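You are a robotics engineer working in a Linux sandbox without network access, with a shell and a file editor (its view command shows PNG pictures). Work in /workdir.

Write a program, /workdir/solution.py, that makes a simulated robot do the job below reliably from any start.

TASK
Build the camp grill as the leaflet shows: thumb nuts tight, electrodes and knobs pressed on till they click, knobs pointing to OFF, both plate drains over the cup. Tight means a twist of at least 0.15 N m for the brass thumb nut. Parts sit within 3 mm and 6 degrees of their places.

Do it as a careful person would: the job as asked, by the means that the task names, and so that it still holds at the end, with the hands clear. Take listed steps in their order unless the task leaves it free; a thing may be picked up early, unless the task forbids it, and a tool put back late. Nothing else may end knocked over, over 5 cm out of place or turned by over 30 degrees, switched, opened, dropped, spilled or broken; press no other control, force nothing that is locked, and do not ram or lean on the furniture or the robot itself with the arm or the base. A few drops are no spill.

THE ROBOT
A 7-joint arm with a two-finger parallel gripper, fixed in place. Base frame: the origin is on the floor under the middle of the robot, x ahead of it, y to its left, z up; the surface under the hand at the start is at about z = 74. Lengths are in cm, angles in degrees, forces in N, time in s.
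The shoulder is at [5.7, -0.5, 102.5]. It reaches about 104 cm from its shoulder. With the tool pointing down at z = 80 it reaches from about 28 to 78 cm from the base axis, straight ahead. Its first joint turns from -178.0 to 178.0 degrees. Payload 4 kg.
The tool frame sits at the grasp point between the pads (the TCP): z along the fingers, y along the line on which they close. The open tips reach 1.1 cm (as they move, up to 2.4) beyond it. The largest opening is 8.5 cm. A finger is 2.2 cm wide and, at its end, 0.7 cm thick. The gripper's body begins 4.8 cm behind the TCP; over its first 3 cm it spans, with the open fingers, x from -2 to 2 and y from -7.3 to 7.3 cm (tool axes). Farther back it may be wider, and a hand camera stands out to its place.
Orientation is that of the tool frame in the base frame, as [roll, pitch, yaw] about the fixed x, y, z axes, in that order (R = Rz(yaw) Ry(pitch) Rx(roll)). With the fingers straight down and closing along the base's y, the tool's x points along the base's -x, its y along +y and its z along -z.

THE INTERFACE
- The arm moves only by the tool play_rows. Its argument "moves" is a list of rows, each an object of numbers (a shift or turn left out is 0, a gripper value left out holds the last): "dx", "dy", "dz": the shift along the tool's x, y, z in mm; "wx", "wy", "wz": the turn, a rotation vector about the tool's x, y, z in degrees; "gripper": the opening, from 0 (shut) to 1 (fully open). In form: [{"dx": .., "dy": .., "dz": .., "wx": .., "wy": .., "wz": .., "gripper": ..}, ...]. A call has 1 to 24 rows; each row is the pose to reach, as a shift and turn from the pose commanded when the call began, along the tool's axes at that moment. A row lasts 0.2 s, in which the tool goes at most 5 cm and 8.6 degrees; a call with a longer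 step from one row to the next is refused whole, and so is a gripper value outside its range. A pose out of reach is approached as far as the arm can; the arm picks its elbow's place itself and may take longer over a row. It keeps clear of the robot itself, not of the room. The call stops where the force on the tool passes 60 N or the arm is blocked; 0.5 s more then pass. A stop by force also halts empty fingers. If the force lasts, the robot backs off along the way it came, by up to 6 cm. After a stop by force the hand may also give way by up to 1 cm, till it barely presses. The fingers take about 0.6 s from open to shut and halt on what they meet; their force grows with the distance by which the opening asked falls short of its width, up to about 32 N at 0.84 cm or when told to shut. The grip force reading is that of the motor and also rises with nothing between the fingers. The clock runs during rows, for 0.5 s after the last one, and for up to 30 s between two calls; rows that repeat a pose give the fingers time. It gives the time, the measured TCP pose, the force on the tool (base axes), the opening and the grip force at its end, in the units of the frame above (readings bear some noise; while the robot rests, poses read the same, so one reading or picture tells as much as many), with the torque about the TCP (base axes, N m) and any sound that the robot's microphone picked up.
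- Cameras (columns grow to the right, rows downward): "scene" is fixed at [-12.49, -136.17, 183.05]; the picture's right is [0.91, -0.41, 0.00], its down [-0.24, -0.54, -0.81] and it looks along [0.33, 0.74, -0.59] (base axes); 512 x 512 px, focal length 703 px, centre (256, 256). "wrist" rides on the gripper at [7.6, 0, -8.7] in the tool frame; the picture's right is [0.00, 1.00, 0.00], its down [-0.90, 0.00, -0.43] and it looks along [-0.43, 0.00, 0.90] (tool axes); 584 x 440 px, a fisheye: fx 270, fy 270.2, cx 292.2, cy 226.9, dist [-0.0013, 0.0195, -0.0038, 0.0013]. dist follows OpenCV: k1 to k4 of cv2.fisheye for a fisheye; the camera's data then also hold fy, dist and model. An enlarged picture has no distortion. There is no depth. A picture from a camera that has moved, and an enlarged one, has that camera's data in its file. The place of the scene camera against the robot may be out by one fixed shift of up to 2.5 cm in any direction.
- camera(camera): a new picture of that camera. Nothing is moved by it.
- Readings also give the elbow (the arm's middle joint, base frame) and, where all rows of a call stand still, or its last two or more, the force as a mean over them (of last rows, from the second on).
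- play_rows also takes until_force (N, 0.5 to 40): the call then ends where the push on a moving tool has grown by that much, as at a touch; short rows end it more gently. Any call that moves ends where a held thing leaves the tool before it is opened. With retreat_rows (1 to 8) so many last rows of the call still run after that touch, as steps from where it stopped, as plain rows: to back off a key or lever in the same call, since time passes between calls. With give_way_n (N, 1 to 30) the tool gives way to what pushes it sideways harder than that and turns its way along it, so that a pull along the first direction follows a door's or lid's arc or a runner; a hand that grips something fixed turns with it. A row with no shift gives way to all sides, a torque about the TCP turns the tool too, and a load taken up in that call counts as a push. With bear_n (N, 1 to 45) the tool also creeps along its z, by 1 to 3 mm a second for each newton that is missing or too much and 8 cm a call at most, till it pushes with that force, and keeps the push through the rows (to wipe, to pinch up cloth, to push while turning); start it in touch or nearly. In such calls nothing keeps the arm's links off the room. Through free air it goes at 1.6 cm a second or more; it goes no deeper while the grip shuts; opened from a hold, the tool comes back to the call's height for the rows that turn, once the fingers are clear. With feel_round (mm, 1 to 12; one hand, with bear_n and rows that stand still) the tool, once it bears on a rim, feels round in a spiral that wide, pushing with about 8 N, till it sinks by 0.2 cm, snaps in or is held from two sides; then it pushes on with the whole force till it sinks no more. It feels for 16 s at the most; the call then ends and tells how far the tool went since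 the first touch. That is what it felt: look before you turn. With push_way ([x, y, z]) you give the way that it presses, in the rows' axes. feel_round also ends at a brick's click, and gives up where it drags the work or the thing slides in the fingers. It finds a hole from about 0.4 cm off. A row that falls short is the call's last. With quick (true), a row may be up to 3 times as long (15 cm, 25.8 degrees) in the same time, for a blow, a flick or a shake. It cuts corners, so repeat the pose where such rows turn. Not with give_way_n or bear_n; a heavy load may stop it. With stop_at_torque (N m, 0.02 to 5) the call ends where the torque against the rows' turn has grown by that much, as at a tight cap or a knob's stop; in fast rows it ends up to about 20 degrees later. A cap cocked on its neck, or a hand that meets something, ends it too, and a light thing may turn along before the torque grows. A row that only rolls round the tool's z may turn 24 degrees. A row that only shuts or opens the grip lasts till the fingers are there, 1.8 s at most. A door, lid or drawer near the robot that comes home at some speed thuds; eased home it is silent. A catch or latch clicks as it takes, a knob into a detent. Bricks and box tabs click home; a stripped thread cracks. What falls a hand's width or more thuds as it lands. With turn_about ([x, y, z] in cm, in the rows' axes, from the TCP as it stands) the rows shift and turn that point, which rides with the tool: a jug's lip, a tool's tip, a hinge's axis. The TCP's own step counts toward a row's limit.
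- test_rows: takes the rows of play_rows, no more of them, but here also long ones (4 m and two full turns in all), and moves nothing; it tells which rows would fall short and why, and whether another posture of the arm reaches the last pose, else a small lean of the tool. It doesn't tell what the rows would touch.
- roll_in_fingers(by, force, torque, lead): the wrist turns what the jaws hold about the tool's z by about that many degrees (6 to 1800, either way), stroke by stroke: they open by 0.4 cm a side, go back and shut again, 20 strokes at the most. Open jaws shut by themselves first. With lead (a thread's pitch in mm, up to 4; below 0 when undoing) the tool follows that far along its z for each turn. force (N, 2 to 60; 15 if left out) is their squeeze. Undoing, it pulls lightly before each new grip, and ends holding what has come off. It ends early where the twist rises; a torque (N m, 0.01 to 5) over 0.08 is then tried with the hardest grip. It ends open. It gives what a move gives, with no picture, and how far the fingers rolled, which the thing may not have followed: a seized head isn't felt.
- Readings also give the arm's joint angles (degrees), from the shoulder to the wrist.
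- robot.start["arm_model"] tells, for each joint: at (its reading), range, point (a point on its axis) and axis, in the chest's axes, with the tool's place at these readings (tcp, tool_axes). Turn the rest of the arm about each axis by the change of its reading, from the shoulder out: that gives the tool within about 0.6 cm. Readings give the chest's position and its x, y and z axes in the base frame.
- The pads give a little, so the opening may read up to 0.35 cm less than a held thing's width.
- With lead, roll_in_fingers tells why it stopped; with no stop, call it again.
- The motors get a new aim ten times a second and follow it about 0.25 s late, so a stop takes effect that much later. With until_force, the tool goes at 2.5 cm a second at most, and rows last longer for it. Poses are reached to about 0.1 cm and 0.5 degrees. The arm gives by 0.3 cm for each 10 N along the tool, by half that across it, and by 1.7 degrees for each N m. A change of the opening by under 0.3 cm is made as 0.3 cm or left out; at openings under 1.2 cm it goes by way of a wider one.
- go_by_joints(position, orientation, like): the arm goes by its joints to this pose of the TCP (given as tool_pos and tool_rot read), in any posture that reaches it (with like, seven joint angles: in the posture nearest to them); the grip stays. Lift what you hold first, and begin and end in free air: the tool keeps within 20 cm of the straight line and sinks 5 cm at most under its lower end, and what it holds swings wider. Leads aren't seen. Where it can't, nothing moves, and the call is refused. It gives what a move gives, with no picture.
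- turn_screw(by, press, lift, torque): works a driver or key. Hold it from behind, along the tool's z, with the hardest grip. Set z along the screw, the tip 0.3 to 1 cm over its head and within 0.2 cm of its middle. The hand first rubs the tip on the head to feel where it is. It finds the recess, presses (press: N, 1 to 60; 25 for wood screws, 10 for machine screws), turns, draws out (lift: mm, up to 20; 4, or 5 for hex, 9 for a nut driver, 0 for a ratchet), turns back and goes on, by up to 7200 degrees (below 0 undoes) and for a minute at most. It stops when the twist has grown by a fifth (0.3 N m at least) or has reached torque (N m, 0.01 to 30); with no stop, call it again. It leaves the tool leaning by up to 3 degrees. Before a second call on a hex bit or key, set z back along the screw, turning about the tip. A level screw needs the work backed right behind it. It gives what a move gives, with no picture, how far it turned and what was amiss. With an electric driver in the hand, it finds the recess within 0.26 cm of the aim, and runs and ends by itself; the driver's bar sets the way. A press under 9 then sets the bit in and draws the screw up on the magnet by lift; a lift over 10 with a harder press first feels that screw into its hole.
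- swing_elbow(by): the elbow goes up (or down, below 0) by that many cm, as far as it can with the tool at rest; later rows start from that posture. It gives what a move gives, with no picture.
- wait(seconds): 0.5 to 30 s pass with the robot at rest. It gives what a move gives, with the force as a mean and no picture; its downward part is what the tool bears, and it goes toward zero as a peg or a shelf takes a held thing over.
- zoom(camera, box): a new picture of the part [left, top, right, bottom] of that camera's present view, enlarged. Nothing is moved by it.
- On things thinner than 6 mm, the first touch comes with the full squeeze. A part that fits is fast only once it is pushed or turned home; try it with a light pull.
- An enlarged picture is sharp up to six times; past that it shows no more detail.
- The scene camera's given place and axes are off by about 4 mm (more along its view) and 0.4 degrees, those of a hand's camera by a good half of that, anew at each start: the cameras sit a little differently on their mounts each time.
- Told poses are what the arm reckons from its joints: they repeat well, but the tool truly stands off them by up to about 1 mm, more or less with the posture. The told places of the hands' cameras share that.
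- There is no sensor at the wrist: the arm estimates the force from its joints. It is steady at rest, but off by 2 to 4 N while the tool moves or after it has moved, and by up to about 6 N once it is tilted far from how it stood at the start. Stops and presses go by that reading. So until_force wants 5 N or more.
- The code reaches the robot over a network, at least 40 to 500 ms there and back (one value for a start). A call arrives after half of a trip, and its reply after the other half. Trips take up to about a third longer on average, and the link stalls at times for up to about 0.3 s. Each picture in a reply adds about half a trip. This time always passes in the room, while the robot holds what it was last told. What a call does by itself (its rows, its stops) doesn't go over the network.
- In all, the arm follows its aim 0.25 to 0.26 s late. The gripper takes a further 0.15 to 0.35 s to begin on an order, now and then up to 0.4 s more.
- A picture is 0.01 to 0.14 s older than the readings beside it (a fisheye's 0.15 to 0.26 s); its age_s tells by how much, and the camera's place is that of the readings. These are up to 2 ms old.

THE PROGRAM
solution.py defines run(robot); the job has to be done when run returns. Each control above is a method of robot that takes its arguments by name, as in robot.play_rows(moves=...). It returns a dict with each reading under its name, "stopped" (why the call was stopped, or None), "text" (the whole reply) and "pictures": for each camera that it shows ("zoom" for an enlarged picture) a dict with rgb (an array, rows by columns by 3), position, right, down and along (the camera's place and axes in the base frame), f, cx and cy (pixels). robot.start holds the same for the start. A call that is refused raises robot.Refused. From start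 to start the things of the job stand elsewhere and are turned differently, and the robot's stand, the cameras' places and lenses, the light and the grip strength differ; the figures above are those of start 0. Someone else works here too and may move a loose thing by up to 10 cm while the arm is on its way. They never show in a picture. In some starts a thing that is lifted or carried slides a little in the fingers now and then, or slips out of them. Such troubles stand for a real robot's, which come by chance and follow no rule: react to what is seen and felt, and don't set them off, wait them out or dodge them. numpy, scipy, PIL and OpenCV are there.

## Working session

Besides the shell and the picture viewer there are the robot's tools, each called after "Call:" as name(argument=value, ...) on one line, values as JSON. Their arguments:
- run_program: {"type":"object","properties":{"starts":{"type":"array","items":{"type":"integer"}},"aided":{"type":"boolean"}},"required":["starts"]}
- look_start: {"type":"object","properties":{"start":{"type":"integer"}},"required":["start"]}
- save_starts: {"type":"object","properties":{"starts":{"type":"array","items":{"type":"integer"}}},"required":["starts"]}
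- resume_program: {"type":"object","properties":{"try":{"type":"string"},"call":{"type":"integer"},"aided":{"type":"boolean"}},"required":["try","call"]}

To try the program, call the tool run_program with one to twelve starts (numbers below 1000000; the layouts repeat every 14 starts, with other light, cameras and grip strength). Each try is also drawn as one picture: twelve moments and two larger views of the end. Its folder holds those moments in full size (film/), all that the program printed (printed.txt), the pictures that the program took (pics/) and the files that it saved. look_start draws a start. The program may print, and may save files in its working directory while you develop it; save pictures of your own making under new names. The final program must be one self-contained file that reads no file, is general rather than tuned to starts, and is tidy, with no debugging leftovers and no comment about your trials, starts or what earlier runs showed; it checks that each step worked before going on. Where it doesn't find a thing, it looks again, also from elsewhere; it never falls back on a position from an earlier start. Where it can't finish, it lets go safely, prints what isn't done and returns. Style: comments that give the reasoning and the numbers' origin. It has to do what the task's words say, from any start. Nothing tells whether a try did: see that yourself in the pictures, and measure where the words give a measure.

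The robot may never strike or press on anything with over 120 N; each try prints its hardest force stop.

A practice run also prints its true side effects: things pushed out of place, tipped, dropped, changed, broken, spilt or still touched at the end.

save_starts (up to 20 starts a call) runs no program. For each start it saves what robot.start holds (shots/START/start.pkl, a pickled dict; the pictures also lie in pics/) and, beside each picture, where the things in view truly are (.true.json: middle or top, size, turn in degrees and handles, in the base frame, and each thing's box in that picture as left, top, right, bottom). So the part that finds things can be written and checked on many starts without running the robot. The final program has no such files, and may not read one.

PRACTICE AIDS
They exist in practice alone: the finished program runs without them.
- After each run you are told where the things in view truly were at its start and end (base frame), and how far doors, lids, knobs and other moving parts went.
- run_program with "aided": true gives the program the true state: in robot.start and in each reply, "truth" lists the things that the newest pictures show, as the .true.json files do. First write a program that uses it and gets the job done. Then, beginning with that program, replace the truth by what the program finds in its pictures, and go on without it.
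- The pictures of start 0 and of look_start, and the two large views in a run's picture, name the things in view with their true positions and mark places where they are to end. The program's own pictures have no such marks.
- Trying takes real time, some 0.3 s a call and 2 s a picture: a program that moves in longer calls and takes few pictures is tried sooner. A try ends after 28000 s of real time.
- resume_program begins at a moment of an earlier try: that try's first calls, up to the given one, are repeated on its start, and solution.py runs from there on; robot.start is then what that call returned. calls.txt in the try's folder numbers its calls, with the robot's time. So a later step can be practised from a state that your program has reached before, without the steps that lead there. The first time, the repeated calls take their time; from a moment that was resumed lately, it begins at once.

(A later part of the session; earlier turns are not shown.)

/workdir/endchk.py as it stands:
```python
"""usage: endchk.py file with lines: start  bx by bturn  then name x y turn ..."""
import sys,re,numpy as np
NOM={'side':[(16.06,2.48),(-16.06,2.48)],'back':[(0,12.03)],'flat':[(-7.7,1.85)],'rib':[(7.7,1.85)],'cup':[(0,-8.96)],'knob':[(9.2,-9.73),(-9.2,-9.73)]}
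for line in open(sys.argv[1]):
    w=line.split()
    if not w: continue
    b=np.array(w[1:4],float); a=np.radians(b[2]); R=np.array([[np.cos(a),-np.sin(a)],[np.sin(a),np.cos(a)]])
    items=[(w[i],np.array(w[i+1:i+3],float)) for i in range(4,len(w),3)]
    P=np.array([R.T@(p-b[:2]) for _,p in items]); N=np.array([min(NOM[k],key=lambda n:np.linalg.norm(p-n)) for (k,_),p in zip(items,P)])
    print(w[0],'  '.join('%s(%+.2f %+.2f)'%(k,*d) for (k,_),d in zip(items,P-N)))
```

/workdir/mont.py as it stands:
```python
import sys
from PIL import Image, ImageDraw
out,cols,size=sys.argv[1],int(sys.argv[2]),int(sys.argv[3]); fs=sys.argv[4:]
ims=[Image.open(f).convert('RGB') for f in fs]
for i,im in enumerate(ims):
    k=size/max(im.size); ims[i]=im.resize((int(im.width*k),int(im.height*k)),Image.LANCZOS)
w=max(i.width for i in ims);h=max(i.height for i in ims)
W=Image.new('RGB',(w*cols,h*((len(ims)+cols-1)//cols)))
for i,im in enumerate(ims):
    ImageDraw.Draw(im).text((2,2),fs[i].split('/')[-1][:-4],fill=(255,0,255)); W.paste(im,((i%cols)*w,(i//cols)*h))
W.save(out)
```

Call:
run_program(starts=[126,127,128,129,130,131,132,133,134,135,136,137])

```text
start 126: the program ran to its end; ended at 1318 s after 592 calls; force stops 0; side effects: none; picture: runs/055_start126/film.png
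truly, at the start (base frame, cm): green fire box middle [43.0, 5.0, 77.7], turned -90.0 degrees; burner tube middle [26.4, 6.8, 74.9], turned -11.0 degrees; heat tent middle [33.0, -16.9, 75.1], turned -78.0 degrees; flat cooking plate middle [55.4, 33.3, 75.3], turned -84.0 degrees; burner tube middle [38.5, 33.6, 75.5], turned -176.0 degrees; heat tent middle [42.9, -46.3, 75.1], turned -10.0 degrees; ribbed cooking plate middle [66.3, -34.7, 75.3], turned 45.0 degrees; side wind guard middle [49.2, 55.3, 78.6], turned -17.0 degrees; side wind guard middle [48.2, 51.9, 78.6], turned -17.0 degrees; back wind guard middle [47.2, 48.6, 78.6], turned -17.0 degrees; drip cup middle [30.3, 54.8, 75.8], turned 116.0 degrees; brass thumb nut middle [34.9, -24.5, 75.0], turned 135.0 degrees; spark electrode middle [45.1, -15.0, 74.6], turned -176.0 degrees; grey gas knob middle [28.0, -28.6, 75.4], turned -50.0 degrees; brass thumb nut middle [61.9, 4.7, 75.0], turned -63.0 degrees; spark electrode middle [59.9, -10.3, 74.6], turned -27.0 degrees
truly, at the end (base frame, cm): green fire box middle [43.0, 5.0, 77.7], turned -90.0 degrees; flat cooking plate middle [44.8, 12.7, 82.1], turned -90.0 degrees; ribbed cooking plate middle [44.8, -2.7, 82.1], turned -90.0 degrees; side wind guard middle [45.5, -11.1, 82.0], turned -180.0 degrees; side wind guard middle [45.5, 20.9, 82.0], turned 0.0 degrees; back wind guard middle [55.2, 5.0, 82.0], turned 90.0 degrees; drip cup middle [34.1, 5.0, 79.2], turned 90.0 degrees; grey gas knob middle [33.3, 14.2, 81.2], turned -90.0 degrees; grey gas knob middle [33.3, -4.2, 81.2], turned -90.0 degrees; burner block middle [36.0, 35.1, 74.7], turned -86.0 degrees; leaflet middle [79.0, 10.1, 87.3], turned -91.0 degrees
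Done: burners on their studs
Done: thumb nuts tight
Done: electrodes clicked in
Done: heat tents on their saddles
Done: knobs clicked on at OFF
Done: drip cup in its recess
Done: plates draining over the cup
Done: wind guards in their clips
The grill is built.

start 127: the program ran to its end; ended at 1308 s after 627 calls; force stops 0; side effects: none; picture: runs/055_start127/film.png
truly, at the start (base frame, cm): green fire box middle [42.8, 34.2, 77.7], turned -147.0 degrees; burner tube middle [13.1, 42.8, 75.5], turned -145.0 degrees; heat tent middle [70.2, -12.4, 75.1], turned -90.0 degrees; flat cooking plate middle [28.3, 61.2, 75.3], turned -139.0 degrees; burner tube middle [17.1, 45.7, 75.5], turned -145.0 degrees; heat tent middle [59.7, -3.6, 75.1], turned -77.0 degrees; ribbed cooking plate middle [65.5, 17.0, 75.3], turned -38.0 degrees; side wind guard middle [10.1, 71.2, 78.6], turned 45.0 degrees; side wind guard middle [12.6, 68.7, 78.6], turned 45.0 degrees; back wind guard middle [15.0, 66.3, 78.6], turned 45.0 degrees; drip cup middle [3.1, 58.7, 75.8], turned 59.0 degrees; brass thumb nut middle [55.7, 3.3, 75.0], turned -36.0 degrees; spark electrode middle [49.1, 13.0, 74.6], turned -94.0 degrees; grey gas knob middle [87.3, 1.2, 75.4], turned -66.0 degrees; brass thumb nut middle [76.9, 7.9, 75.0], turned -74.0 degrees; spark electrode middle [73.1, 28.8, 74.6], turned -44.0 degrees
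truly, at the end (base frame, cm): green fire box middle [42.8, 34.1, 77.7], turned -147.0 degrees; flat cooking plate middle [50.3, 36.9, 82.1], turned -146.0 degrees; ribbed cooking plate middle [37.5, 28.4, 82.1], turned -147.0 degrees; side wind guard middle [57.4, 40.7, 82.0], turned 123.0 degrees; side wind guard middle [30.8, 23.4, 82.0], turned -57.0 degrees; back wind guard middle [49.5, 24.1, 82.0], turned 33.0 degrees; drip cup middle [37.9, 41.7, 79.2], turned 33.0 degrees; grey gas knob middle [29.8, 37.2, 81.2], turned -147.0 degrees; grey gas knob middle [45.1, 47.3, 81.2], turned -147.0 degrees; burner block middle [14.3, 45.7, 74.7], turned -55.0 degrees
Done: burners on their studs
Done: thumb nuts tight
Done: electrodes clicked in
Done: heat tents on their saddles
Done: knobs clicked on at OFF
Done: drip cup in its recess
Done: plates draining over the cup
Done: wind guards in their clips
The grill is built.

start 128: the program ran to its end; ended at 1248 s after 589 calls; force stops 0; side effects: none; picture: runs/055_start128/film.png
truly, at the start (base frame, cm): green fire box middle [48.1, 9.2, 77.7], turned -87.0 degrees; burner tube middle [32.4, 37.8, 75.5], turned 172.0 degrees; heat tent middle [33.8, -17.6, 75.1], turned -120.0 degrees; flat cooking plate middle [53.7, 36.7, 75.3], turned -93.0 degrees; burner tube middle [37.4, 37.1, 75.5], turned 172.0 degrees; heat tent middle [36.6, -30.8, 75.1], turned -179.0 degrees; ribbed cooking plate middle [52.7, -20.1, 75.3], turned -94.0 degrees; side wind guard middle [47.5, 57.6, 78.6], turned 25.0 degrees; side wind guard middle [49.0, 54.5, 78.6], turned 25.0 degrees; back wind guard middle [50.5, 51.3, 78.6], turned 25.0 degrees; drip cup middle [34.0, 62.1, 75.8], turned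 105.0 degrees; brass thumb nut middle [74.5, -16.5, 75.0], turned -91.0 degrees; spark electrode middle [77.7, -11.1, 74.6], turned 10.0 degrees; grey gas knob middle [56.5, -35.8, 75.4], turned -132.0 degrees; brass thumb nut middle [66.0, -38.3, 75.0], turned -32.0 degrees; spark electrode middle [29.4, -33.1, 74.6], turned 81.0 degrees
truly, at the end (base frame, cm): green fire box middle [48.1, 9.2, 77.7], turned -86.0 degrees; flat cooking plate middle [49.5, 17.1, 82.1], turned -86.0 degrees; ribbed cooking plate middle [50.5, 1.7, 82.1], turned -87.0 degrees; side wind guard middle [49.5, 25.5, 82.0], turned 4.0 degrees; side wind guard middle [51.5, -6.4, 82.0], turned 3.0 degrees; back wind guard middle [60.1, 9.9, 82.0], turned 94.0 degrees; drip cup middle [39.2, 8.7, 79.2], turned 93.0 degrees; grey gas knob middle [39.0, -0.5, 81.2], turned -86.0 degrees; grey gas knob middle [37.8, 17.8, 81.2], turned -87.0 degrees; burner block middle [35.1, 39.0, 74.7], turned -98.0 degrees; leaflet middle [83.6, 21.5, 87.3], turned -89.0 degrees
Done: burners on their studs
Done: thumb nuts tight
Done: electrodes clicked in
Done: heat tents on their saddles
Done: knobs clicked on at OFF
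Done: drip cup in its recess
Done: plates draining over the cup
Done: wind guards in their clips
The grill is built.

start 129: the program ran to its end; ended at 1906 s after 929 calls; force stops 0; side effects: none; picture: runs/055_start129/film.png
truly, at the start (base frame, cm): green fire box middle [43.6, 23.7, 77.7], turned -93.0 degrees; burner tube middle [33.8, 53.9, 75.5], turned 173.0 degrees; heat tent middle [30.9, 1.1, 75.1], turned -96.0 degrees; flat cooking plate middle [56.0, 52.1, 75.3], turned -103.0 degrees; burner tube middle [24.7, 25.5, 74.9], turned -14.0 degrees; heat tent middle [29.7, -9.0, 75.1], turned -68.0 degrees; ribbed cooking plate middle [49.0, -4.2, 75.3], turned -96.0 degrees; side wind guard middle [38.5, 78.4, 78.6], turned -17.0 degrees; side wind guard middle [37.5, 75.1, 78.6], turned -17.0 degrees; back wind guard middle [36.4, 71.8, 78.6], turned -17.0 degrees; drip cup middle [25.9, 62.2, 75.8], turned 167.0 degrees; brass thumb nut middle [63.3, 9.9, 75.0], turned -58.0 degrees; spark electrode middle [25.2, -18.8, 74.6], turned -135.0 degrees; grey gas knob middle [43.7, -32.2, 75.4], turned 123.0 degrees; brass thumb nut middle [50.2, -17.8, 75.0], turned 152.0 degrees; spark electrode middle [71.0, -2.3, 74.6], turned 93.0 degrees
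truly, at the end (base frame, cm): green fire box middle [43.6, 23.7, 77.7], turned -93.0 degrees; flat cooking plate middle [45.8, 31.3, 82.1], turned -93.0 degrees; ribbed cooking plate middle [45.1, 16.0, 82.1], turned -93.0 degrees; side wind guard middle [29.5, 73.7, 78.6], turned 28.0 degrees; side wind guard middle [45.5, 7.8, 85.3], turned 177.0 degrees; back wind guard middle [55.5, 23.2, 82.0], turned 87.0 degrees; drip cup middle [34.7, 24.1, 79.2], turned 87.0 degrees; grey gas knob middle [33.4, 15.0, 81.2], turned -93.0 degrees; electrode block middle [42.0, -17.5, 74.9], turned -90.0 degrees
Done: burners on their studs
Done: thumb nuts tight
Done: electrodes clicked in
Done: heat tents on their saddles
Done: knobs clicked on at OFF
Done: drip cup in its recess
Done: plates draining over the cup
Stopped, as the fingers missed the side guard. Not done: wind guards in their clips

start 130: the program ran to its end; ended at 1186 s after 560 calls; force stops 0; side effects: none; picture: runs/055_start130/film.png
truly, at the start (base frame, cm): green fire box middle [43.0, 15.0, 77.7], turned -90.0 degrees; burner tube middle [29.0, 40.8, 75.5], turned 177.0 degrees; heat tent middle [45.1, -14.4, 75.1], turned -148.0 degrees; flat cooking plate middle [52.7, 44.5, 75.3], turned -94.0 degrees; burner tube middle [34.0, 40.5, 75.5], turned 177.0 degrees; heat tent middle [31.3, -15.1, 75.1], turned 117.0 degrees; ribbed cooking plate middle [69.2, -30.1, 75.3], turned 127.0 degrees; side wind guard middle [43.6, 63.6, 78.6], turned 7.0 degrees; side wind guard middle [44.0, 60.1, 78.6], turned 7.0 degrees; back wind guard middle [44.5, 56.6, 78.6], turned 7.0 degrees; drip cup middle [42.3, 71.1, 75.8], turned 158.0 degrees; brass thumb nut middle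 [32.5, -32.2, 75.0], turned -133.0 degrees; spark electrode middle [36.3, -5.7, 74.6], turned 97.0 degrees; grey gas knob middle [29.4, -25.4, 75.4], turned 29.0 degrees; brass thumb nut middle [53.0, -11.4, 75.0], turned -14.0 degrees; spark electrode middle [57.0, -4.8, 74.6], turned 129.0 degrees
truly, at the end (base frame, cm): green fire box middle [43.0, 15.0, 77.7], turned -90.0 degrees; flat cooking plate middle [44.9, 22.7, 82.1], turned -90.0 degrees; ribbed cooking plate middle [45.0, 7.3, 82.1], turned -90.0 degrees; side wind guard middle [45.6, -1.2, 82.0], turned -180.0 degrees; side wind guard middle [45.5, 30.9, 82.0], turned 0.0 degrees; back wind guard middle [55.1, 15.0, 82.0], turned 90.0 degrees; drip cup middle [34.1, 15.0, 79.2], turned 90.0 degrees; grey gas knob middle [33.3, 24.2, 81.2], turned -90.0 degrees; grey gas knob middle [33.3, 5.8, 81.2], turned -90.0 degrees; leaflet middle [74.8, 23.0, 87.3], turned -90.0 degrees; burner block middle [31.5, 42.3, 74.7], turned -93.0 degrees
Done: burners on their studs
Done: thumb nuts tight
Done: electrodes clicked in
Done: heat tents on their saddles
Done: knobs clicked on at OFF
Done: drip cup in its recess
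Done: plates draining over the cup
Done: wind guards in their clips
The grill is built.

start 131: the program ran to its end; ended at 1417 s after 651 calls; force stops 0; side effects: none; picture: runs/055_start131/film.png
truly, at the start (base frame, cm): green fire box middle [44.1, 39.0, 77.7], turned 41.0 degrees; burner tube middle [12.2, 41.0, 75.5], turned -141.0 degrees; heat tent middle [47.9, 9.5, 75.1], turned -65.0 degrees; flat cooking plate middle [28.1, 60.3, 75.3], turned 37.0 degrees; burner tube middle [16.0, 44.2, 75.5], turned -141.0 degrees; heat tent middle [56.7, 2.8, 75.1], turned -39.0 degrees; ribbed cooking plate middle [64.3, 19.1, 75.3], turned 130.0 degrees; side wind guard middle [12.1, 76.4, 78.6], turned 27.0 degrees; side wind guard middle [13.7, 73.3, 78.6], turned 27.0 degrees; back wind guard middle [15.3, 70.2, 78.6], turned 27.0 degrees; drip cup middle [0.0, 61.6, 75.8], turned 148.0 degrees; brass thumb nut middle [88.2, 28.9, 75.0], turned -55.0 degrees; spark electrode middle [72.3, 30.6, 74.6], turned -89.0 degrees; grey gas knob middle [76.8, -7.0, 75.4], turned -68.0 degrees; brass thumb nut middle [61.8, 32.6, 75.0], turned 89.0 degrees; spark electrode middle [63.4, -5.0, 74.6], turned 136.0 degrees
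truly, at the end (base frame, cm): green fire box middle [44.1, 39.0, 77.7], turned 41.0 degrees; flat cooking plate middle [37.1, 35.4, 82.1], turned 41.0 degrees; ribbed cooking plate middle [48.6, 45.4, 82.1], turned 41.0 degrees; side wind guard middle [54.7, 51.5, 82.0], turned 131.0 degrees; side wind guard middle [30.3, 30.3, 82.0], turned -49.0 degrees; back wind guard middle [36.2, 48.1, 82.0], turned 41.0 degrees; drip cup middle [50.0, 32.3, 79.2], turned 42.0 degrees; grey gas knob middle [57.4, 37.7, 81.2], turned 42.0 degrees; grey gas knob middle [43.5, 25.6, 81.2], turned 41.0 degrees; burner block middle [13.1, 43.8, 74.7], turned -51.0 degrees
Done: burners on their studs
Done: thumb nuts tight
Done: electrodes clicked in
Done: heat tents on their saddles
Done: knobs clicked on at OFF
Done: drip cup in its recess
Done: plates draining over the cup
Done: wind guards in their clips
The grill is built.

start 132: the program ran to its end; ended at 1077 s after 518 calls; force stops 0; side effects: none; picture: runs/055_start132/film.png
truly, at the start (base frame, cm): green fire box middle [48.6, -6.6, 77.7], turned -90.0 degrees; burner tube middle [72.0, 14.6, 74.9], turned 1.0 degrees; heat tent middle [41.4, -28.9, 75.1], turned -90.0 degrees; flat cooking plate middle [58.8, 19.7, 75.3], turned -93.0 degrees; burner tube middle [44.7, 20.0, 75.5], turned 180.0 degrees; heat tent middle [41.2, -35.5, 75.1], turned -90.0 degrees; ribbed cooking plate middle [70.9, -41.3, 75.3], turned -95.0 degrees; side wind guard middle [59.8, 38.4, 78.6], turned -5.0 degrees; side wind guard middle [59.5, 34.9, 78.6], turned -5.0 degrees; back wind guard middle [59.3, 31.4, 78.6], turned -5.0 degrees; drip cup middle [45.4, 44.8, 75.8], turned -128.0 degrees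; brass thumb nut middle [58.8, -58.4, 75.0], turned -111.0 degrees; spark electrode middle [43.2, -42.0, 74.6], turned 95.0 degrees; grey gas knob middle [36.0, -42.5, 75.4], turned 76.0 degrees; brass thumb nut middle [55.4, -34.9, 75.0], turned -167.0 degrees; spark electrode middle [46.4, -54.6, 74.6], turned -79.0 degrees
truly, at the end (base frame, cm): green fire box middle [48.5, -6.6, 77.7], turned -90.0 degrees; flat cooking plate middle [50.4, 1.0, 82.1], turned -90.0 degrees; ribbed cooking plate middle [50.4, -14.4, 82.1], turned -89.0 degrees; side wind guard middle [51.2, -22.7, 82.0], turned 0.0 degrees; side wind guard middle [51.0, 9.5, 82.0], turned 0.0 degrees; back wind guard middle [60.7, -6.4, 82.0], turned -90.0 degrees; drip cup middle [39.6, -6.7, 79.2], turned -89.0 degrees; grey gas knob middle [38.7, 2.5, 81.2], turned -89.0 degrees; grey gas knob middle [38.9, -15.9, 81.2], turned -90.0 degrees; burner block middle [42.1, 21.6, 74.7], turned -90.0 degrees; leaflet middle [88.2, -4.4, 87.3], turned -90.0 degrees; guard block middle [59.5, 34.7, 75.0], turned -95.0 degrees
Done: burners on their studs
Done: thumb nuts tight
Done: electrodes clicked in
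Done: heat tents on their saddles
Done: knobs clicked on at OFF
Done: drip cup in its recess
Done: plates draining over the cup
Done: wind guards in their clips
The grill is built.

start 133: the program ran to its end; ended at 1131 s after 537 calls; force stops 0; side effects: none; picture: runs/055_start133/film.png
truly, at the start (base frame, cm): green fire box middle [48.2, 1.7, 77.7], turned -94.0 degrees; burner tube middle [31.3, 12.1, 74.9], turned -178.0 degrees; heat tent middle [36.9, -21.5, 75.1], turned -79.0 degrees; flat cooking plate middle [56.4, 29.4, 75.3], turned -96.0 degrees; burner tube middle [36.1, 51.4, 74.9], turned -116.0 degrees; heat tent middle [34.7, -33.2, 75.1], turned 172.0 degrees; ribbed cooking plate middle [56.1, -25.5, 75.3], turned -91.0 degrees; side wind guard middle [52.5, 48.2, 78.6], turned 0.0 degrees; side wind guard middle [52.5, 44.7, 78.6], turned 0.0 degrees; back wind guard middle [52.5, 41.2, 78.6], turned 0.0 degrees; drip cup middle [36.2, 39.2, 75.8], turned -45.0 degrees; brass thumb nut middle [61.4, -54.0, 75.0], turned -100.0 degrees; spark electrode middle [45.0, -49.1, 74.6], turned 99.0 degrees; grey gas knob middle [37.3, -44.4, 75.4], turned 82.0 degrees; brass thumb nut middle [40.8, -31.0, 75.0], turned 167.0 degrees; spark electrode middle [58.5, -49.5, 74.6], turned 140.0 degrees
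truly, at the end (base frame, cm): green fire box middle [48.2, 1.7, 77.7], turned -94.0 degrees; flat cooking plate middle [50.6, 9.3, 82.1], turned -94.0 degrees; ribbed cooking plate middle [49.5, -6.1, 82.1], turned -94.0 degrees; side wind guard middle [49.7, -14.3, 82.0], turned -4.0 degrees; side wind guard middle [51.9, 17.6, 82.0], turned -4.0 degrees; back wind guard middle [60.3, 0.9, 82.0], turned 86.0 degrees; drip cup middle [39.3, 2.4, 79.2], turned -94.0 degrees; grey gas knob middle [37.9, -6.8, 81.2], turned -94.0 degrees; grey gas knob middle [39.1, 11.6, 81.2], turned -95.0 degrees; burner block middle [36.5, 27.0, 74.7], turned -90.0 degrees; leaflet middle [86.0, -4.5, 87.3], turned -88.0 degrees; guard block middle [52.5, 44.5, 75.0], turned -90.0 degrees
Done: burners on their studs
Done: thumb nuts tight
Done: electrodes clicked in
Done: heat tents on their saddles
Done: knobs clicked on at OFF
Done: drip cup in its recess
Done: plates draining over the cup
Done: wind guards in their clips
The grill is built.

start 134: the program ran to its end; ended at 1211 s after 583 calls; force stops 0; side effects: none; picture: runs/055_start134/film.png
truly, at the start (base frame, cm): green fire box middle [49.9, -1.1, 77.7], turned -92.0 degrees; burner tube middle [47.3, 30.2, 74.9], turned -171.0 degrees; heat tent middle [37.0, -29.8, 75.1], turned -24.0 degrees; flat cooking plate middle [60.8, 27.7, 75.3], turned 177.0 degrees; burner tube middle [38.9, 30.8, 75.5], turned -172.0 degrees; heat tent middle [49.6, -53.5, 75.1], turned 178.0 degrees; ribbed cooking plate middle [53.1, -30.8, 75.3], turned -88.0 degrees; side wind guard middle [52.5, 48.2, 78.6], turned 0.0 degrees; side wind guard middle [52.5, 44.7, 78.6], turned 0.0 degrees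; back wind guard middle [52.5, 41.2, 78.6], turned 0.0 degrees; drip cup middle [54.0, 57.2, 75.8], turned -93.0 degrees; brass thumb nut middle [69.2, -26.5, 75.0], turned -17.0 degrees; spark electrode middle [62.0, -47.2, 74.6], turned 179.0 degrees; grey gas knob middle [67.5, -36.4, 75.4], turned 92.0 degrees; brass thumb nut middle [80.9, -39.7, 75.0], turned 101.0 degrees; spark electrode middle [66.2, -12.7, 74.6], turned -150.0 degrees
truly, at the end (base frame, cm): green fire box middle [49.9, -1.1, 77.7], turned -92.0 degrees; flat cooking plate middle [52.0, 6.6, 82.1], turned -92.0 degrees; ribbed cooking plate middle [51.5, -8.9, 82.1], turned -92.0 degrees; side wind guard middle [52.9, 15.0, 82.0], turned -2.0 degrees; side wind guard middle [51.9, -17.3, 82.0], turned -2.0 degrees; back wind guard middle [61.7, -1.4, 82.0], turned 88.0 degrees; drip cup middle [40.9, -0.8, 79.2], turned -92.0 degrees; grey gas knob middle [40.4, 8.4, 81.2], turned -92.0 degrees; grey gas knob middle [39.9, -10.0, 81.2], turned -92.0 degrees; leaflet middle [86.0, 4.5, 87.3], turned -88.0 degrees; burner block middle [36.2, 32.0, 74.7], turned -82.0 degrees
Done: burners on their studs
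Done: thumb nuts tight
Done: electrodes clicked in
Done: heat tents on their saddles
Done: knobs clicked on at OFF
Done: drip cup in its recess
Done: plates draining over the cup
Done: wind guards in their clips
The grill is built.

start 135: the program ran to its end; ended at 1254 s after 532 calls; force stops 0; side effects: none; picture: runs/055_start135/film.png
truly, at the start (base frame, cm): green fire box middle [51.6, 3.4, 77.7], turned -90.0 degrees; burner tube middle [41.6, 33.2, 75.5], turned 155.0 degrees; heat tent middle [40.2, -18.4, 75.1], turned -89.0 degrees; flat cooking plate middle [64.0, 29.8, 75.3], turned -87.0 degrees; burner tube middle [46.1, 31.0, 75.5], turned 155.0 degrees; heat tent middle [39.9, -28.8, 75.1], turned -148.0 degrees; ribbed cooking plate middle [58.0, -25.2, 75.3], turned -88.0 degrees; side wind guard middle [56.1, 58.1, 78.6], turned 14.0 degrees; side wind guard middle [56.9, 54.7, 78.6], turned 14.0 degrees; back wind guard middle [57.8, 51.4, 78.6], turned 14.0 degrees; drip cup middle [38.5, 56.0, 75.8], turned 136.0 degrees; brass thumb nut middle [59.4, -43.8, 75.0], turned -77.0 degrees; spark electrode middle [73.6, -8.9, 74.6], turned -173.0 degrees; grey gas knob middle [41.3, -45.6, 75.4], turned -25.0 degrees; brass thumb nut middle [70.8, -15.9, 75.0], turned 67.0 degrees; spark electrode middle [34.4, -5.8, 74.6], turned 28.0 degrees
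truly, at the end (base frame, cm): green fire box middle [51.6, 3.4, 77.7], turned -90.0 degrees; flat cooking plate middle [53.5, 11.0, 82.1], turned -90.0 degrees; ribbed cooking plate middle [53.4, -4.3, 82.1], turned -90.0 degrees; side wind guard middle [54.2, -12.6, 82.0], turned -180.0 degrees; side wind guard middle [54.0, 19.2, 82.0], turned 0.0 degrees; back wind guard middle [63.4, 3.4, 82.0], turned 90.0 degrees; drip cup middle [42.6, 3.3, 79.2], turned 90.0 degrees; grey gas knob middle [41.9, -5.9, 81.2], turned -90.0 degrees; grey gas knob middle [41.8, 12.5, 81.2], turned -90.0 degrees; burner block middle [44.5, 33.5, 74.7], turned -115.0 degrees; leaflet middle [88.6, -6.3, 87.3], turned -89.0 degrees
Done: burners on their studs
Done: thumb nuts tight
Done: electrodes clicked in
Done: heat tents on their saddles
Done: knobs clicked on at OFF
Done: drip cup in its recess
Done: plates draining over the cup
Done: wind guards in their clips
The grill is built.

start 136: the program ran to its end; ended at 1144 s after 560 calls; force stops 0; side effects: none; picture: runs/055_start136/film.png
truly, at the start (base frame, cm): green fire box middle [46.6, 3.7, 77.7], turned -85.0 degrees; burner tube middle [28.4, 12.5, 74.9], turned 1.0 degrees; heat tent middle [32.3, -21.3, 75.1], turned 173.0 degrees; flat cooking plate middle [50.7, 33.9, 75.3], turned 79.0 degrees; burner tube middle [33.8, 30.0, 75.5], turned -175.0 degrees; heat tent middle [38.5, -49.4, 75.1], turned -72.0 degrees; ribbed cooking plate middle [49.6, -24.2, 75.3], turned -96.0 degrees; side wind guard middle [47.8, 55.6, 78.6], turned 4.0 degrees; side wind guard middle [48.1, 52.2, 78.6], turned 4.0 degrees; back wind guard middle [48.4, 48.7, 78.6], turned 4.0 degrees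; drip cup middle [31.5, 45.8, 75.8], turned -162.0 degrees; brass thumb nut middle [64.2, -19.2, 75.0], turned 47.0 degrees; spark electrode middle [34.1, -31.1, 74.6], turned 173.0 degrees; grey gas knob middle [30.0, -37.7, 75.4], turned -145.0 degrees; brass thumb nut middle [69.3, -34.0, 75.0], turned -68.0 degrees; spark electrode middle [73.2, -37.9, 74.6], turned 180.0 degrees
truly, at the end (base frame, cm): green fire box middle [46.6, 3.7, 77.7], turned -85.0 degrees; flat cooking plate middle [47.9, 11.6, 82.1], turned -85.0 degrees; ribbed cooking plate middle [49.2, -3.8, 82.1], turned -86.0 degrees; side wind guard middle [47.8, 19.8, 82.0], turned -175.0 degrees; side wind guard middle [50.4, -11.9, 82.0], turned 5.0 degrees; back wind guard middle [58.5, 4.8, 82.0], turned 95.0 degrees; drip cup middle [37.6, 3.0, 79.2], turned 94.0 degrees; grey gas knob middle [37.7, -6.2, 81.2], turned -86.0 degrees; grey gas knob middle [36.2, 12.1, 81.2], turned -86.0 degrees; leaflet middle [76.6, 11.3, 87.3], turned -88.0 degrees; burner block middle [31.1, 31.3, 74.7], turned -85.0 degrees
Done: burners on their studs
Done: thumb nuts tight
Done: electrodes clicked in
Done: heat tents on their saddles
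Done: knobs clicked on at OFF
Done: drip cup in its recess
Done: plates draining over the cup
Done: wind guards in their clips
The grill is built.

start 137: the program ran to its end; ended at 1287 s after 585 calls; force stops 0; side effects: none; picture: runs/055_start137/film.png
truly, at the start (base frame, cm): green fire box middle [54.1, 22.8, 77.7], turned -179.0 degrees; burner tube middle [33.4, 14.8, 74.9], turned 4.0 degrees; heat tent middle [35.3, 1.0, 75.1], turned -84.0 degrees; flat cooking plate middle [53.2, 46.6, 75.3], turned 85.0 degrees; burner tube middle [37.3, 47.4, 75.5], turned -173.0 degrees; heat tent middle [42.2, -33.5, 75.1], turned 68.0 degrees; ribbed cooking plate middle [54.0, -10.4, 75.3], turned -87.0 degrees; side wind guard middle [44.0, 67.1, 78.6], turned 11.0 degrees; side wind guard middle [44.6, 63.7, 78.6], turned 11.0 degrees; back wind guard middle [45.3, 60.2, 78.6], turned 11.0 degrees; drip cup middle [58.6, 72.6, 75.8], turned 79.0 degrees; brass thumb nut middle [55.7, 5.3, 75.0], turned 149.0 degrees; spark electrode middle [63.3, -32.1, 74.6], turned 134.0 degrees; grey gas knob middle [35.5, -11.3, 75.4], turned -130.0 degrees; brass thumb nut middle [36.9, -19.9, 75.0], turned -43.0 degrees; spark electrode middle [67.8, 1.0, 74.6], turned 144.0 degrees
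truly, at the end (base frame, cm): green fire box middle [54.1, 22.8, 77.7], turned -179.0 degrees; flat cooking plate middle [61.8, 21.2, 82.1], turned -178.0 degrees; ribbed cooking plate middle [46.4, 20.7, 82.1], turned -179.0 degrees; side wind guard middle [70.3, 20.8, 82.0], turned 91.0 degrees; side wind guard middle [38.1, 19.9, 82.0], turned -89.0 degrees; back wind guard middle [54.4, 10.7, 82.0], turned -179.0 degrees; drip cup middle [53.8, 31.7, 79.2], turned -179.0 degrees; grey gas knob middle [63.0, 32.7, 81.2], turned -179.0 degrees; grey gas knob middle [44.6, 32.3, 81.2], turned -179.0 degrees; burner block middle [34.7, 48.7, 74.7], turned -83.0 degrees
Done: burners on their studs
Done: thumb nuts tight
Done: electrodes clicked in
Done: heat tents on their saddles
Done: knobs clicked on at OFF
Done: drip cup in its recess
Done: plates draining over the cup
Done: wind guards in their clips
The grill is built.
```

```bash
cd /workdir; cat > e055.txt <<'EOF'
126 43.0 5.0 -90 side 45.5 -11.1 side 45.5 20.9 back 55.2 5.0
127 42.8 34.1 -147 side 57.4 40.7 side 30.8 23.4 back 49.5 24.1
128 48.1 9.2 -86.5 side 49.5 25.5 side 51.5 -6.4 back 60.1 9.9
130 43.0 15.0 -90 side 45.6 -1.2 side 45.5 30.9 back 55.1 15.0
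131 44.1 39.0 41.3 side 54.7 51.5 side 30.3 30.3 back 36.2 48.1
132 48.5 -6.6 -89.7 side 51.2 -22.7 side 51.0 9.5 back 60.7 -6.4
133 48.2 1.7 -94 side 49.7 -14.3 side 51.9 17.6 back 60.3 0.9
134 49.9 -1.1 -92 side 52.9 15.0 side 51.9 -17.3 back 61.7 -1.4
135 51.6 3.4 -90 side 54.2 -12.6 side 54.0 19.2 back 63.4 3.4
136 46.6 3.7 -85 side 47.8 19.8 side 50.4 -11.9 back 58.5 4.8
137 54.1 22.8 -179 side 70.3 20.8 side 38.1 19.9 back 54.4 10.7
EOF
python3 endchk.py e055.txt; cat runs/055_start129/printed.txt | tail -5; ls runs/055_start129 | head; sed -n '600,929p' runs/055_start129/calls.txt | cut -c1-110 | awk 'NR%1==0' | head -5
```

```text
126 side(+0.04 +0.02)  side(+0.16 +0.02)  back(+0.00 +0.17)
127 side(+0.22 -0.06)  side(-0.17 -0.04)  back(-0.17 +0.01)
128 side(-0.12 -0.09)  side(-0.28 -0.04)  back(+0.03 -0.01)
130 side(+0.14 +0.12)  side(+0.16 +0.02)  back(+0.00 +0.07)
131 side(+0.15 -0.09)  side(-0.05 +0.09)  back(+0.07 +0.02)
132 side(+0.05 +0.14)  side(-0.03 +0.10)  back(-0.14 +0.17)
133 side(-0.20 +0.13)  side(-0.06 +0.10)  back(-0.05 +0.10)
134 side(-0.13 -0.04)  side(+0.06 +0.08)  back(-0.11 -0.23)
135 side(-0.06 +0.12)  side(+0.26 -0.08)  back(+0.00 -0.23)
136 side(+0.13 +0.12)  side(-0.19 -0.05)  back(-0.06 -0.08)
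137 side(-0.10 -0.20)  side(-0.01 +0.14)  back(-0.09 +0.07)
Done: heat tents on their saddles
Done: knobs clicked on at OFF
Done: drip cup in its recess
Done: plates draining over the cup
Stopped, as the fingers missed the side guard. Not done: wind guards in their clips
calls.txt
film
film.png
pics
printed.txt
solution.py
600 1255.7 s play_rows
601 1258.0 s play_rows
602 1258.2 s zoom
603 1260.2 s play_rows
604 1260.4 s zoom
```

View /workdir/runs/055_start129/film.png

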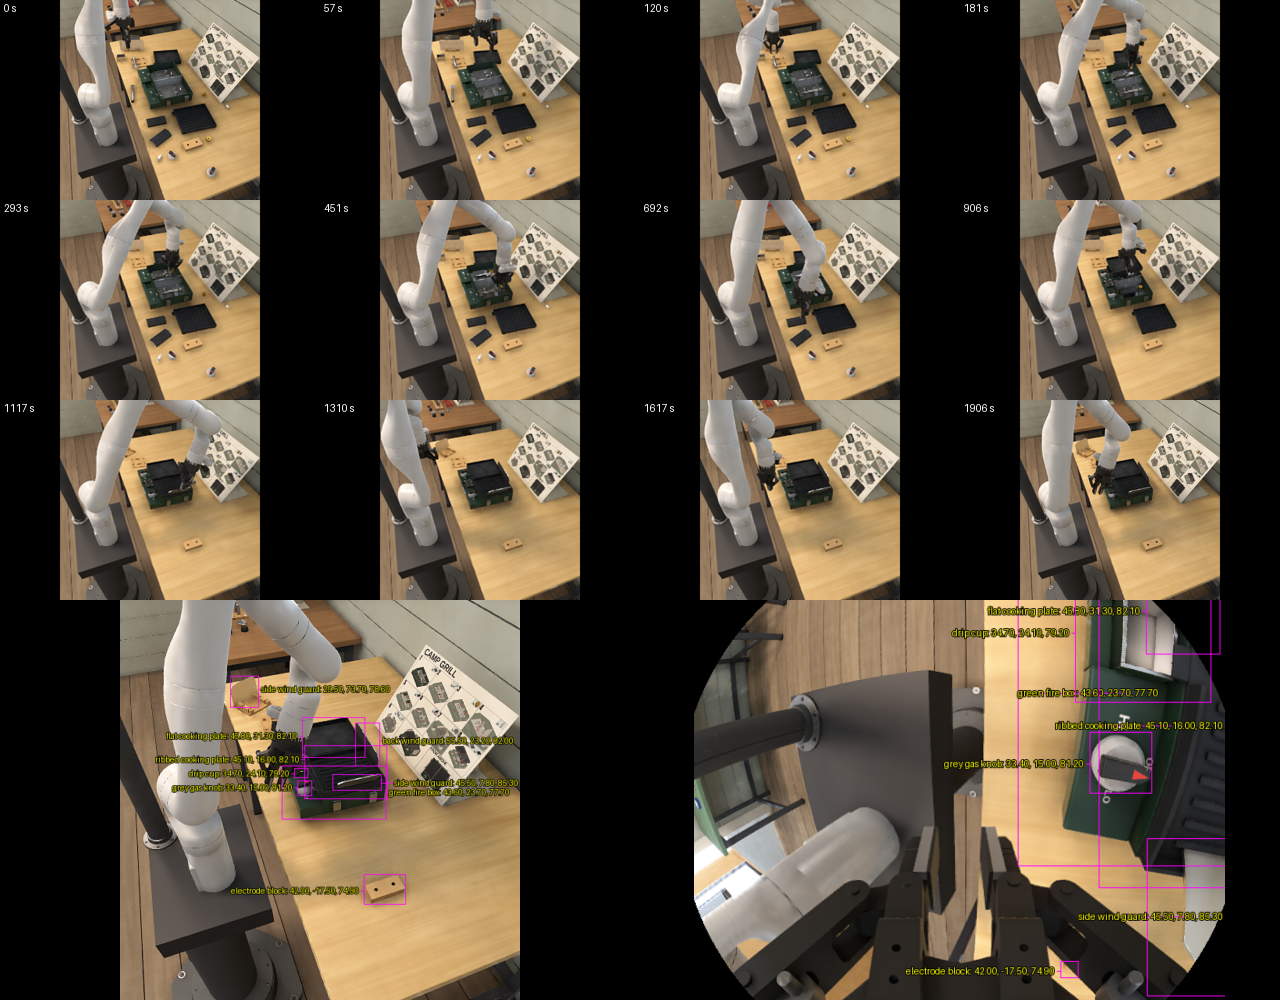

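```bash
cd /workdir; R=runs/055_start129; awk '$2>1130 && $2<1345' $R/calls.txt | awk '{printf "%s:%s:%s ", $1,$2,substr($4,1,4)} END{print ""}'; ls $R/pics | grep -v json | awk -F_ '$1>=540 && $1<=660' | tr '\n' ' '; ls $R/film
```

```text
530:1136.0:play 531:1136.2:zoom 532:1138.0:play 533:1138.2:zoom 534:1140.0:play 535:1140.2:zoom 536:1144.7:play 537:1144.9:zoom 538:1146.7:play 539:1146.8:zoom 540:1148.7:play 541:1148.8:zoom 542:1154.8:play 543:1158.1:go_b 544:1158.2:came 545:1160.7:go_b 546:1160.8:came 547:1163.3:go_b 548:1163.5:came 549:1165.9:go_b 550:1166.1:came 551:1168.7:go_b 552:1168.9:came 553:1171.3:go_b 554:1171.5:came 555:1173.9:go_b 556:1174.1:came 557:1174.8:came 558:1176.4:go_b 559:1180.8:play 560:1184.2:play 561:1185.2:swin 562:1185.4:zoom 563:1187.4:play 564:1188.3:swin 565:1188.5:zoom 566:1190.5:play 567:1191.5:swin 568:1191.8:zoom 569:1197.4:play 570:1198.4:swin 571:1198.5:zoom 572:1200.5:play 573:1201.5:swin 574:1201.6:zoom 575:1203.5:play 576:1204.5:swin 577:1204.6:zoom 578:1209.3:play 579:1210.3:swin 580:1210.5:zoom 581:1212.5:play 582:1212.7:zoom 583:1214.7:play 584:1214.8:zoom 585:1222.5:play 586:1222.7:zoom 587:1224.5:play 588:1224.7:zoom 589:1226.6:play 590:1226.7:zoom 591:1232.4:play 592:1232.5:zoom 593:1234.3:play 594:1234.5:zoom 595:1236.3:play 596:1236.5:zoom 597:1244.1:play 598:1248.1:play 599:1253.4:play 600:1255.7:play 601:1258.0:play 602:1258.2:zoom 603:1260.2:play 604:1260.4:zoom 605:1262.4:play 606:1262.5:zoom 607:1272.0:play 608:1276.1:play 609:1281.4:play 610:1283.7:play 611:1286.3:play 612:1286.4:zoom 613:1288.4:play 614:1288.6:zoom 615:1290.6:play 616:1290.8:zoom 617:1295.7:play 618:1298.2:play 619:1299.7:play 620:1302.7:go_b 621:1305.9:play 622:1306.0:zoom 623:1308.1:play 624:1308.2:zoom 625:1310.3:play 626:1310.5:zoom 627:1320.0:play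 628:1320.1:zoom 629:1322.0:play 630:1322.1:zoom 631:1324.0:play 632:1324.2:zoom 633:1330.0:play 634:1330.1:zoom 635:1331.9:play 636:1332.1:zoom 637:1333.9:play 638:1334.1:zoom 639:1341.2:play 
544_zoom.png 551_zoom.png 558_zoom.png 560_zoom.png 563_zoom.png 565_zoom.png 580_zoom.png 582_zoom.png 584_zoom.png 586_zoom.png 588_zoom.png 590_zoom.png 592_zoom.png 594_zoom.png 596_zoom.png 599_wrist.png 601_wrist.png 603_wrist.png 605_wrist.png 607_wrist.png 609_wrist.png 611_wrist.png 615_wrist.png 621_zoom.png 624_zoom.png 627_zoom.png 630_zoom.png 633_zoom.png 636_zoom.png 639_zoom.png 641_zoom.png 643_zoom.png 645_zoom.png 647_zoom.png 649_zoom.png 651_zoom.png 653_zoom.png 655_zoom.png 00_0s.png
01_57s.png
02_120s.png
03_181s.png
04_293s.png
05_451s.png
06_692s.png
07_906s.png
08_1117s.png
09_1310s.png
10_1617s.png
11_1906s.png
```

```bash
cd /workdir; R=runs/055_start129; awk '$1>=470 && $1<=530' $R/calls.txt | awk '{printf "%s:%s:%s ", $1,$2,substr($4,1,4)} END{print ""}'; ls $R/pics | grep -v json | awk -F_ '$1>=500 && $1<=600' | tr '\n' ' '; python3 mont.py pics/m.jpg 4 400 $(ls $R/pics/*.png | awk -F/ '{split($NF,a,"_"); if (a[1]>=544 && a[1]<=596) print}')
```

```text
470:1014.6:play 471:1016.5:play 472:1018.4:play 473:1018.5:zoom 474:1021.3:play 475:1024.0:play 476:1025.3:play 477:1027.3:play 478:1029.2:play 479:1029.4:zoom 480:1032.2:play 481:1035.1:play 482:1036.5:play 483:1038.4:play 484:1040.3:play 485:1040.5:zoom 486:1043.2:play 487:1046.1:play 488:1047.4:play 489:1049.3:play 490:1051.2:play 491:1051.3:zoom 492:1054.4:play 493:1057.5:play 494:1058.8:play 495:1060.7:play 496:1062.5:play 497:1062.7:zoom 498:1065.3:play 499:1069.5:play 500:1071.1:play 501:1072.4:play 502:1074.7:play 503:1076.8:play 504:1077.0:zoom 505:1078.8:play 506:1079.0:zoom 507:1084.6:play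 508:1085.9:swin 509:1086.0:zoom 510:1087.9:play 511:1088.0:zoom 512:1090.3:play 513:1094.2:play 514:1095.7:play 515:1097.1:play 516:1099.0:play 517:1103.0:play 518:1106.9:play 519:1110.8:play 520:1114.8:play 521:1117.2:play 522:1118.5:play 523:1121.0:play 524:1123.2:play 525:1123.3:zoom 526:1125.3:play 527:1125.6:zoom 528:1127.6:play 529:1127.8:zoom 530:1136.0:play 
507_zoom.png 509_zoom.png 520_zoom.png 526_zoom.png 532_zoom.png 538_zoom.png 544_zoom.png 551_zoom.png 558_zoom.png 560_zoom.png 563_zoom.png 565_zoom.png 580_zoom.png 582_zoom.png 584_zoom.png 586_zoom.png 588_zoom.png 590_zoom.png 592_zoom.png 594_zoom.png 596_zoom.png 599_wrist.png 
```

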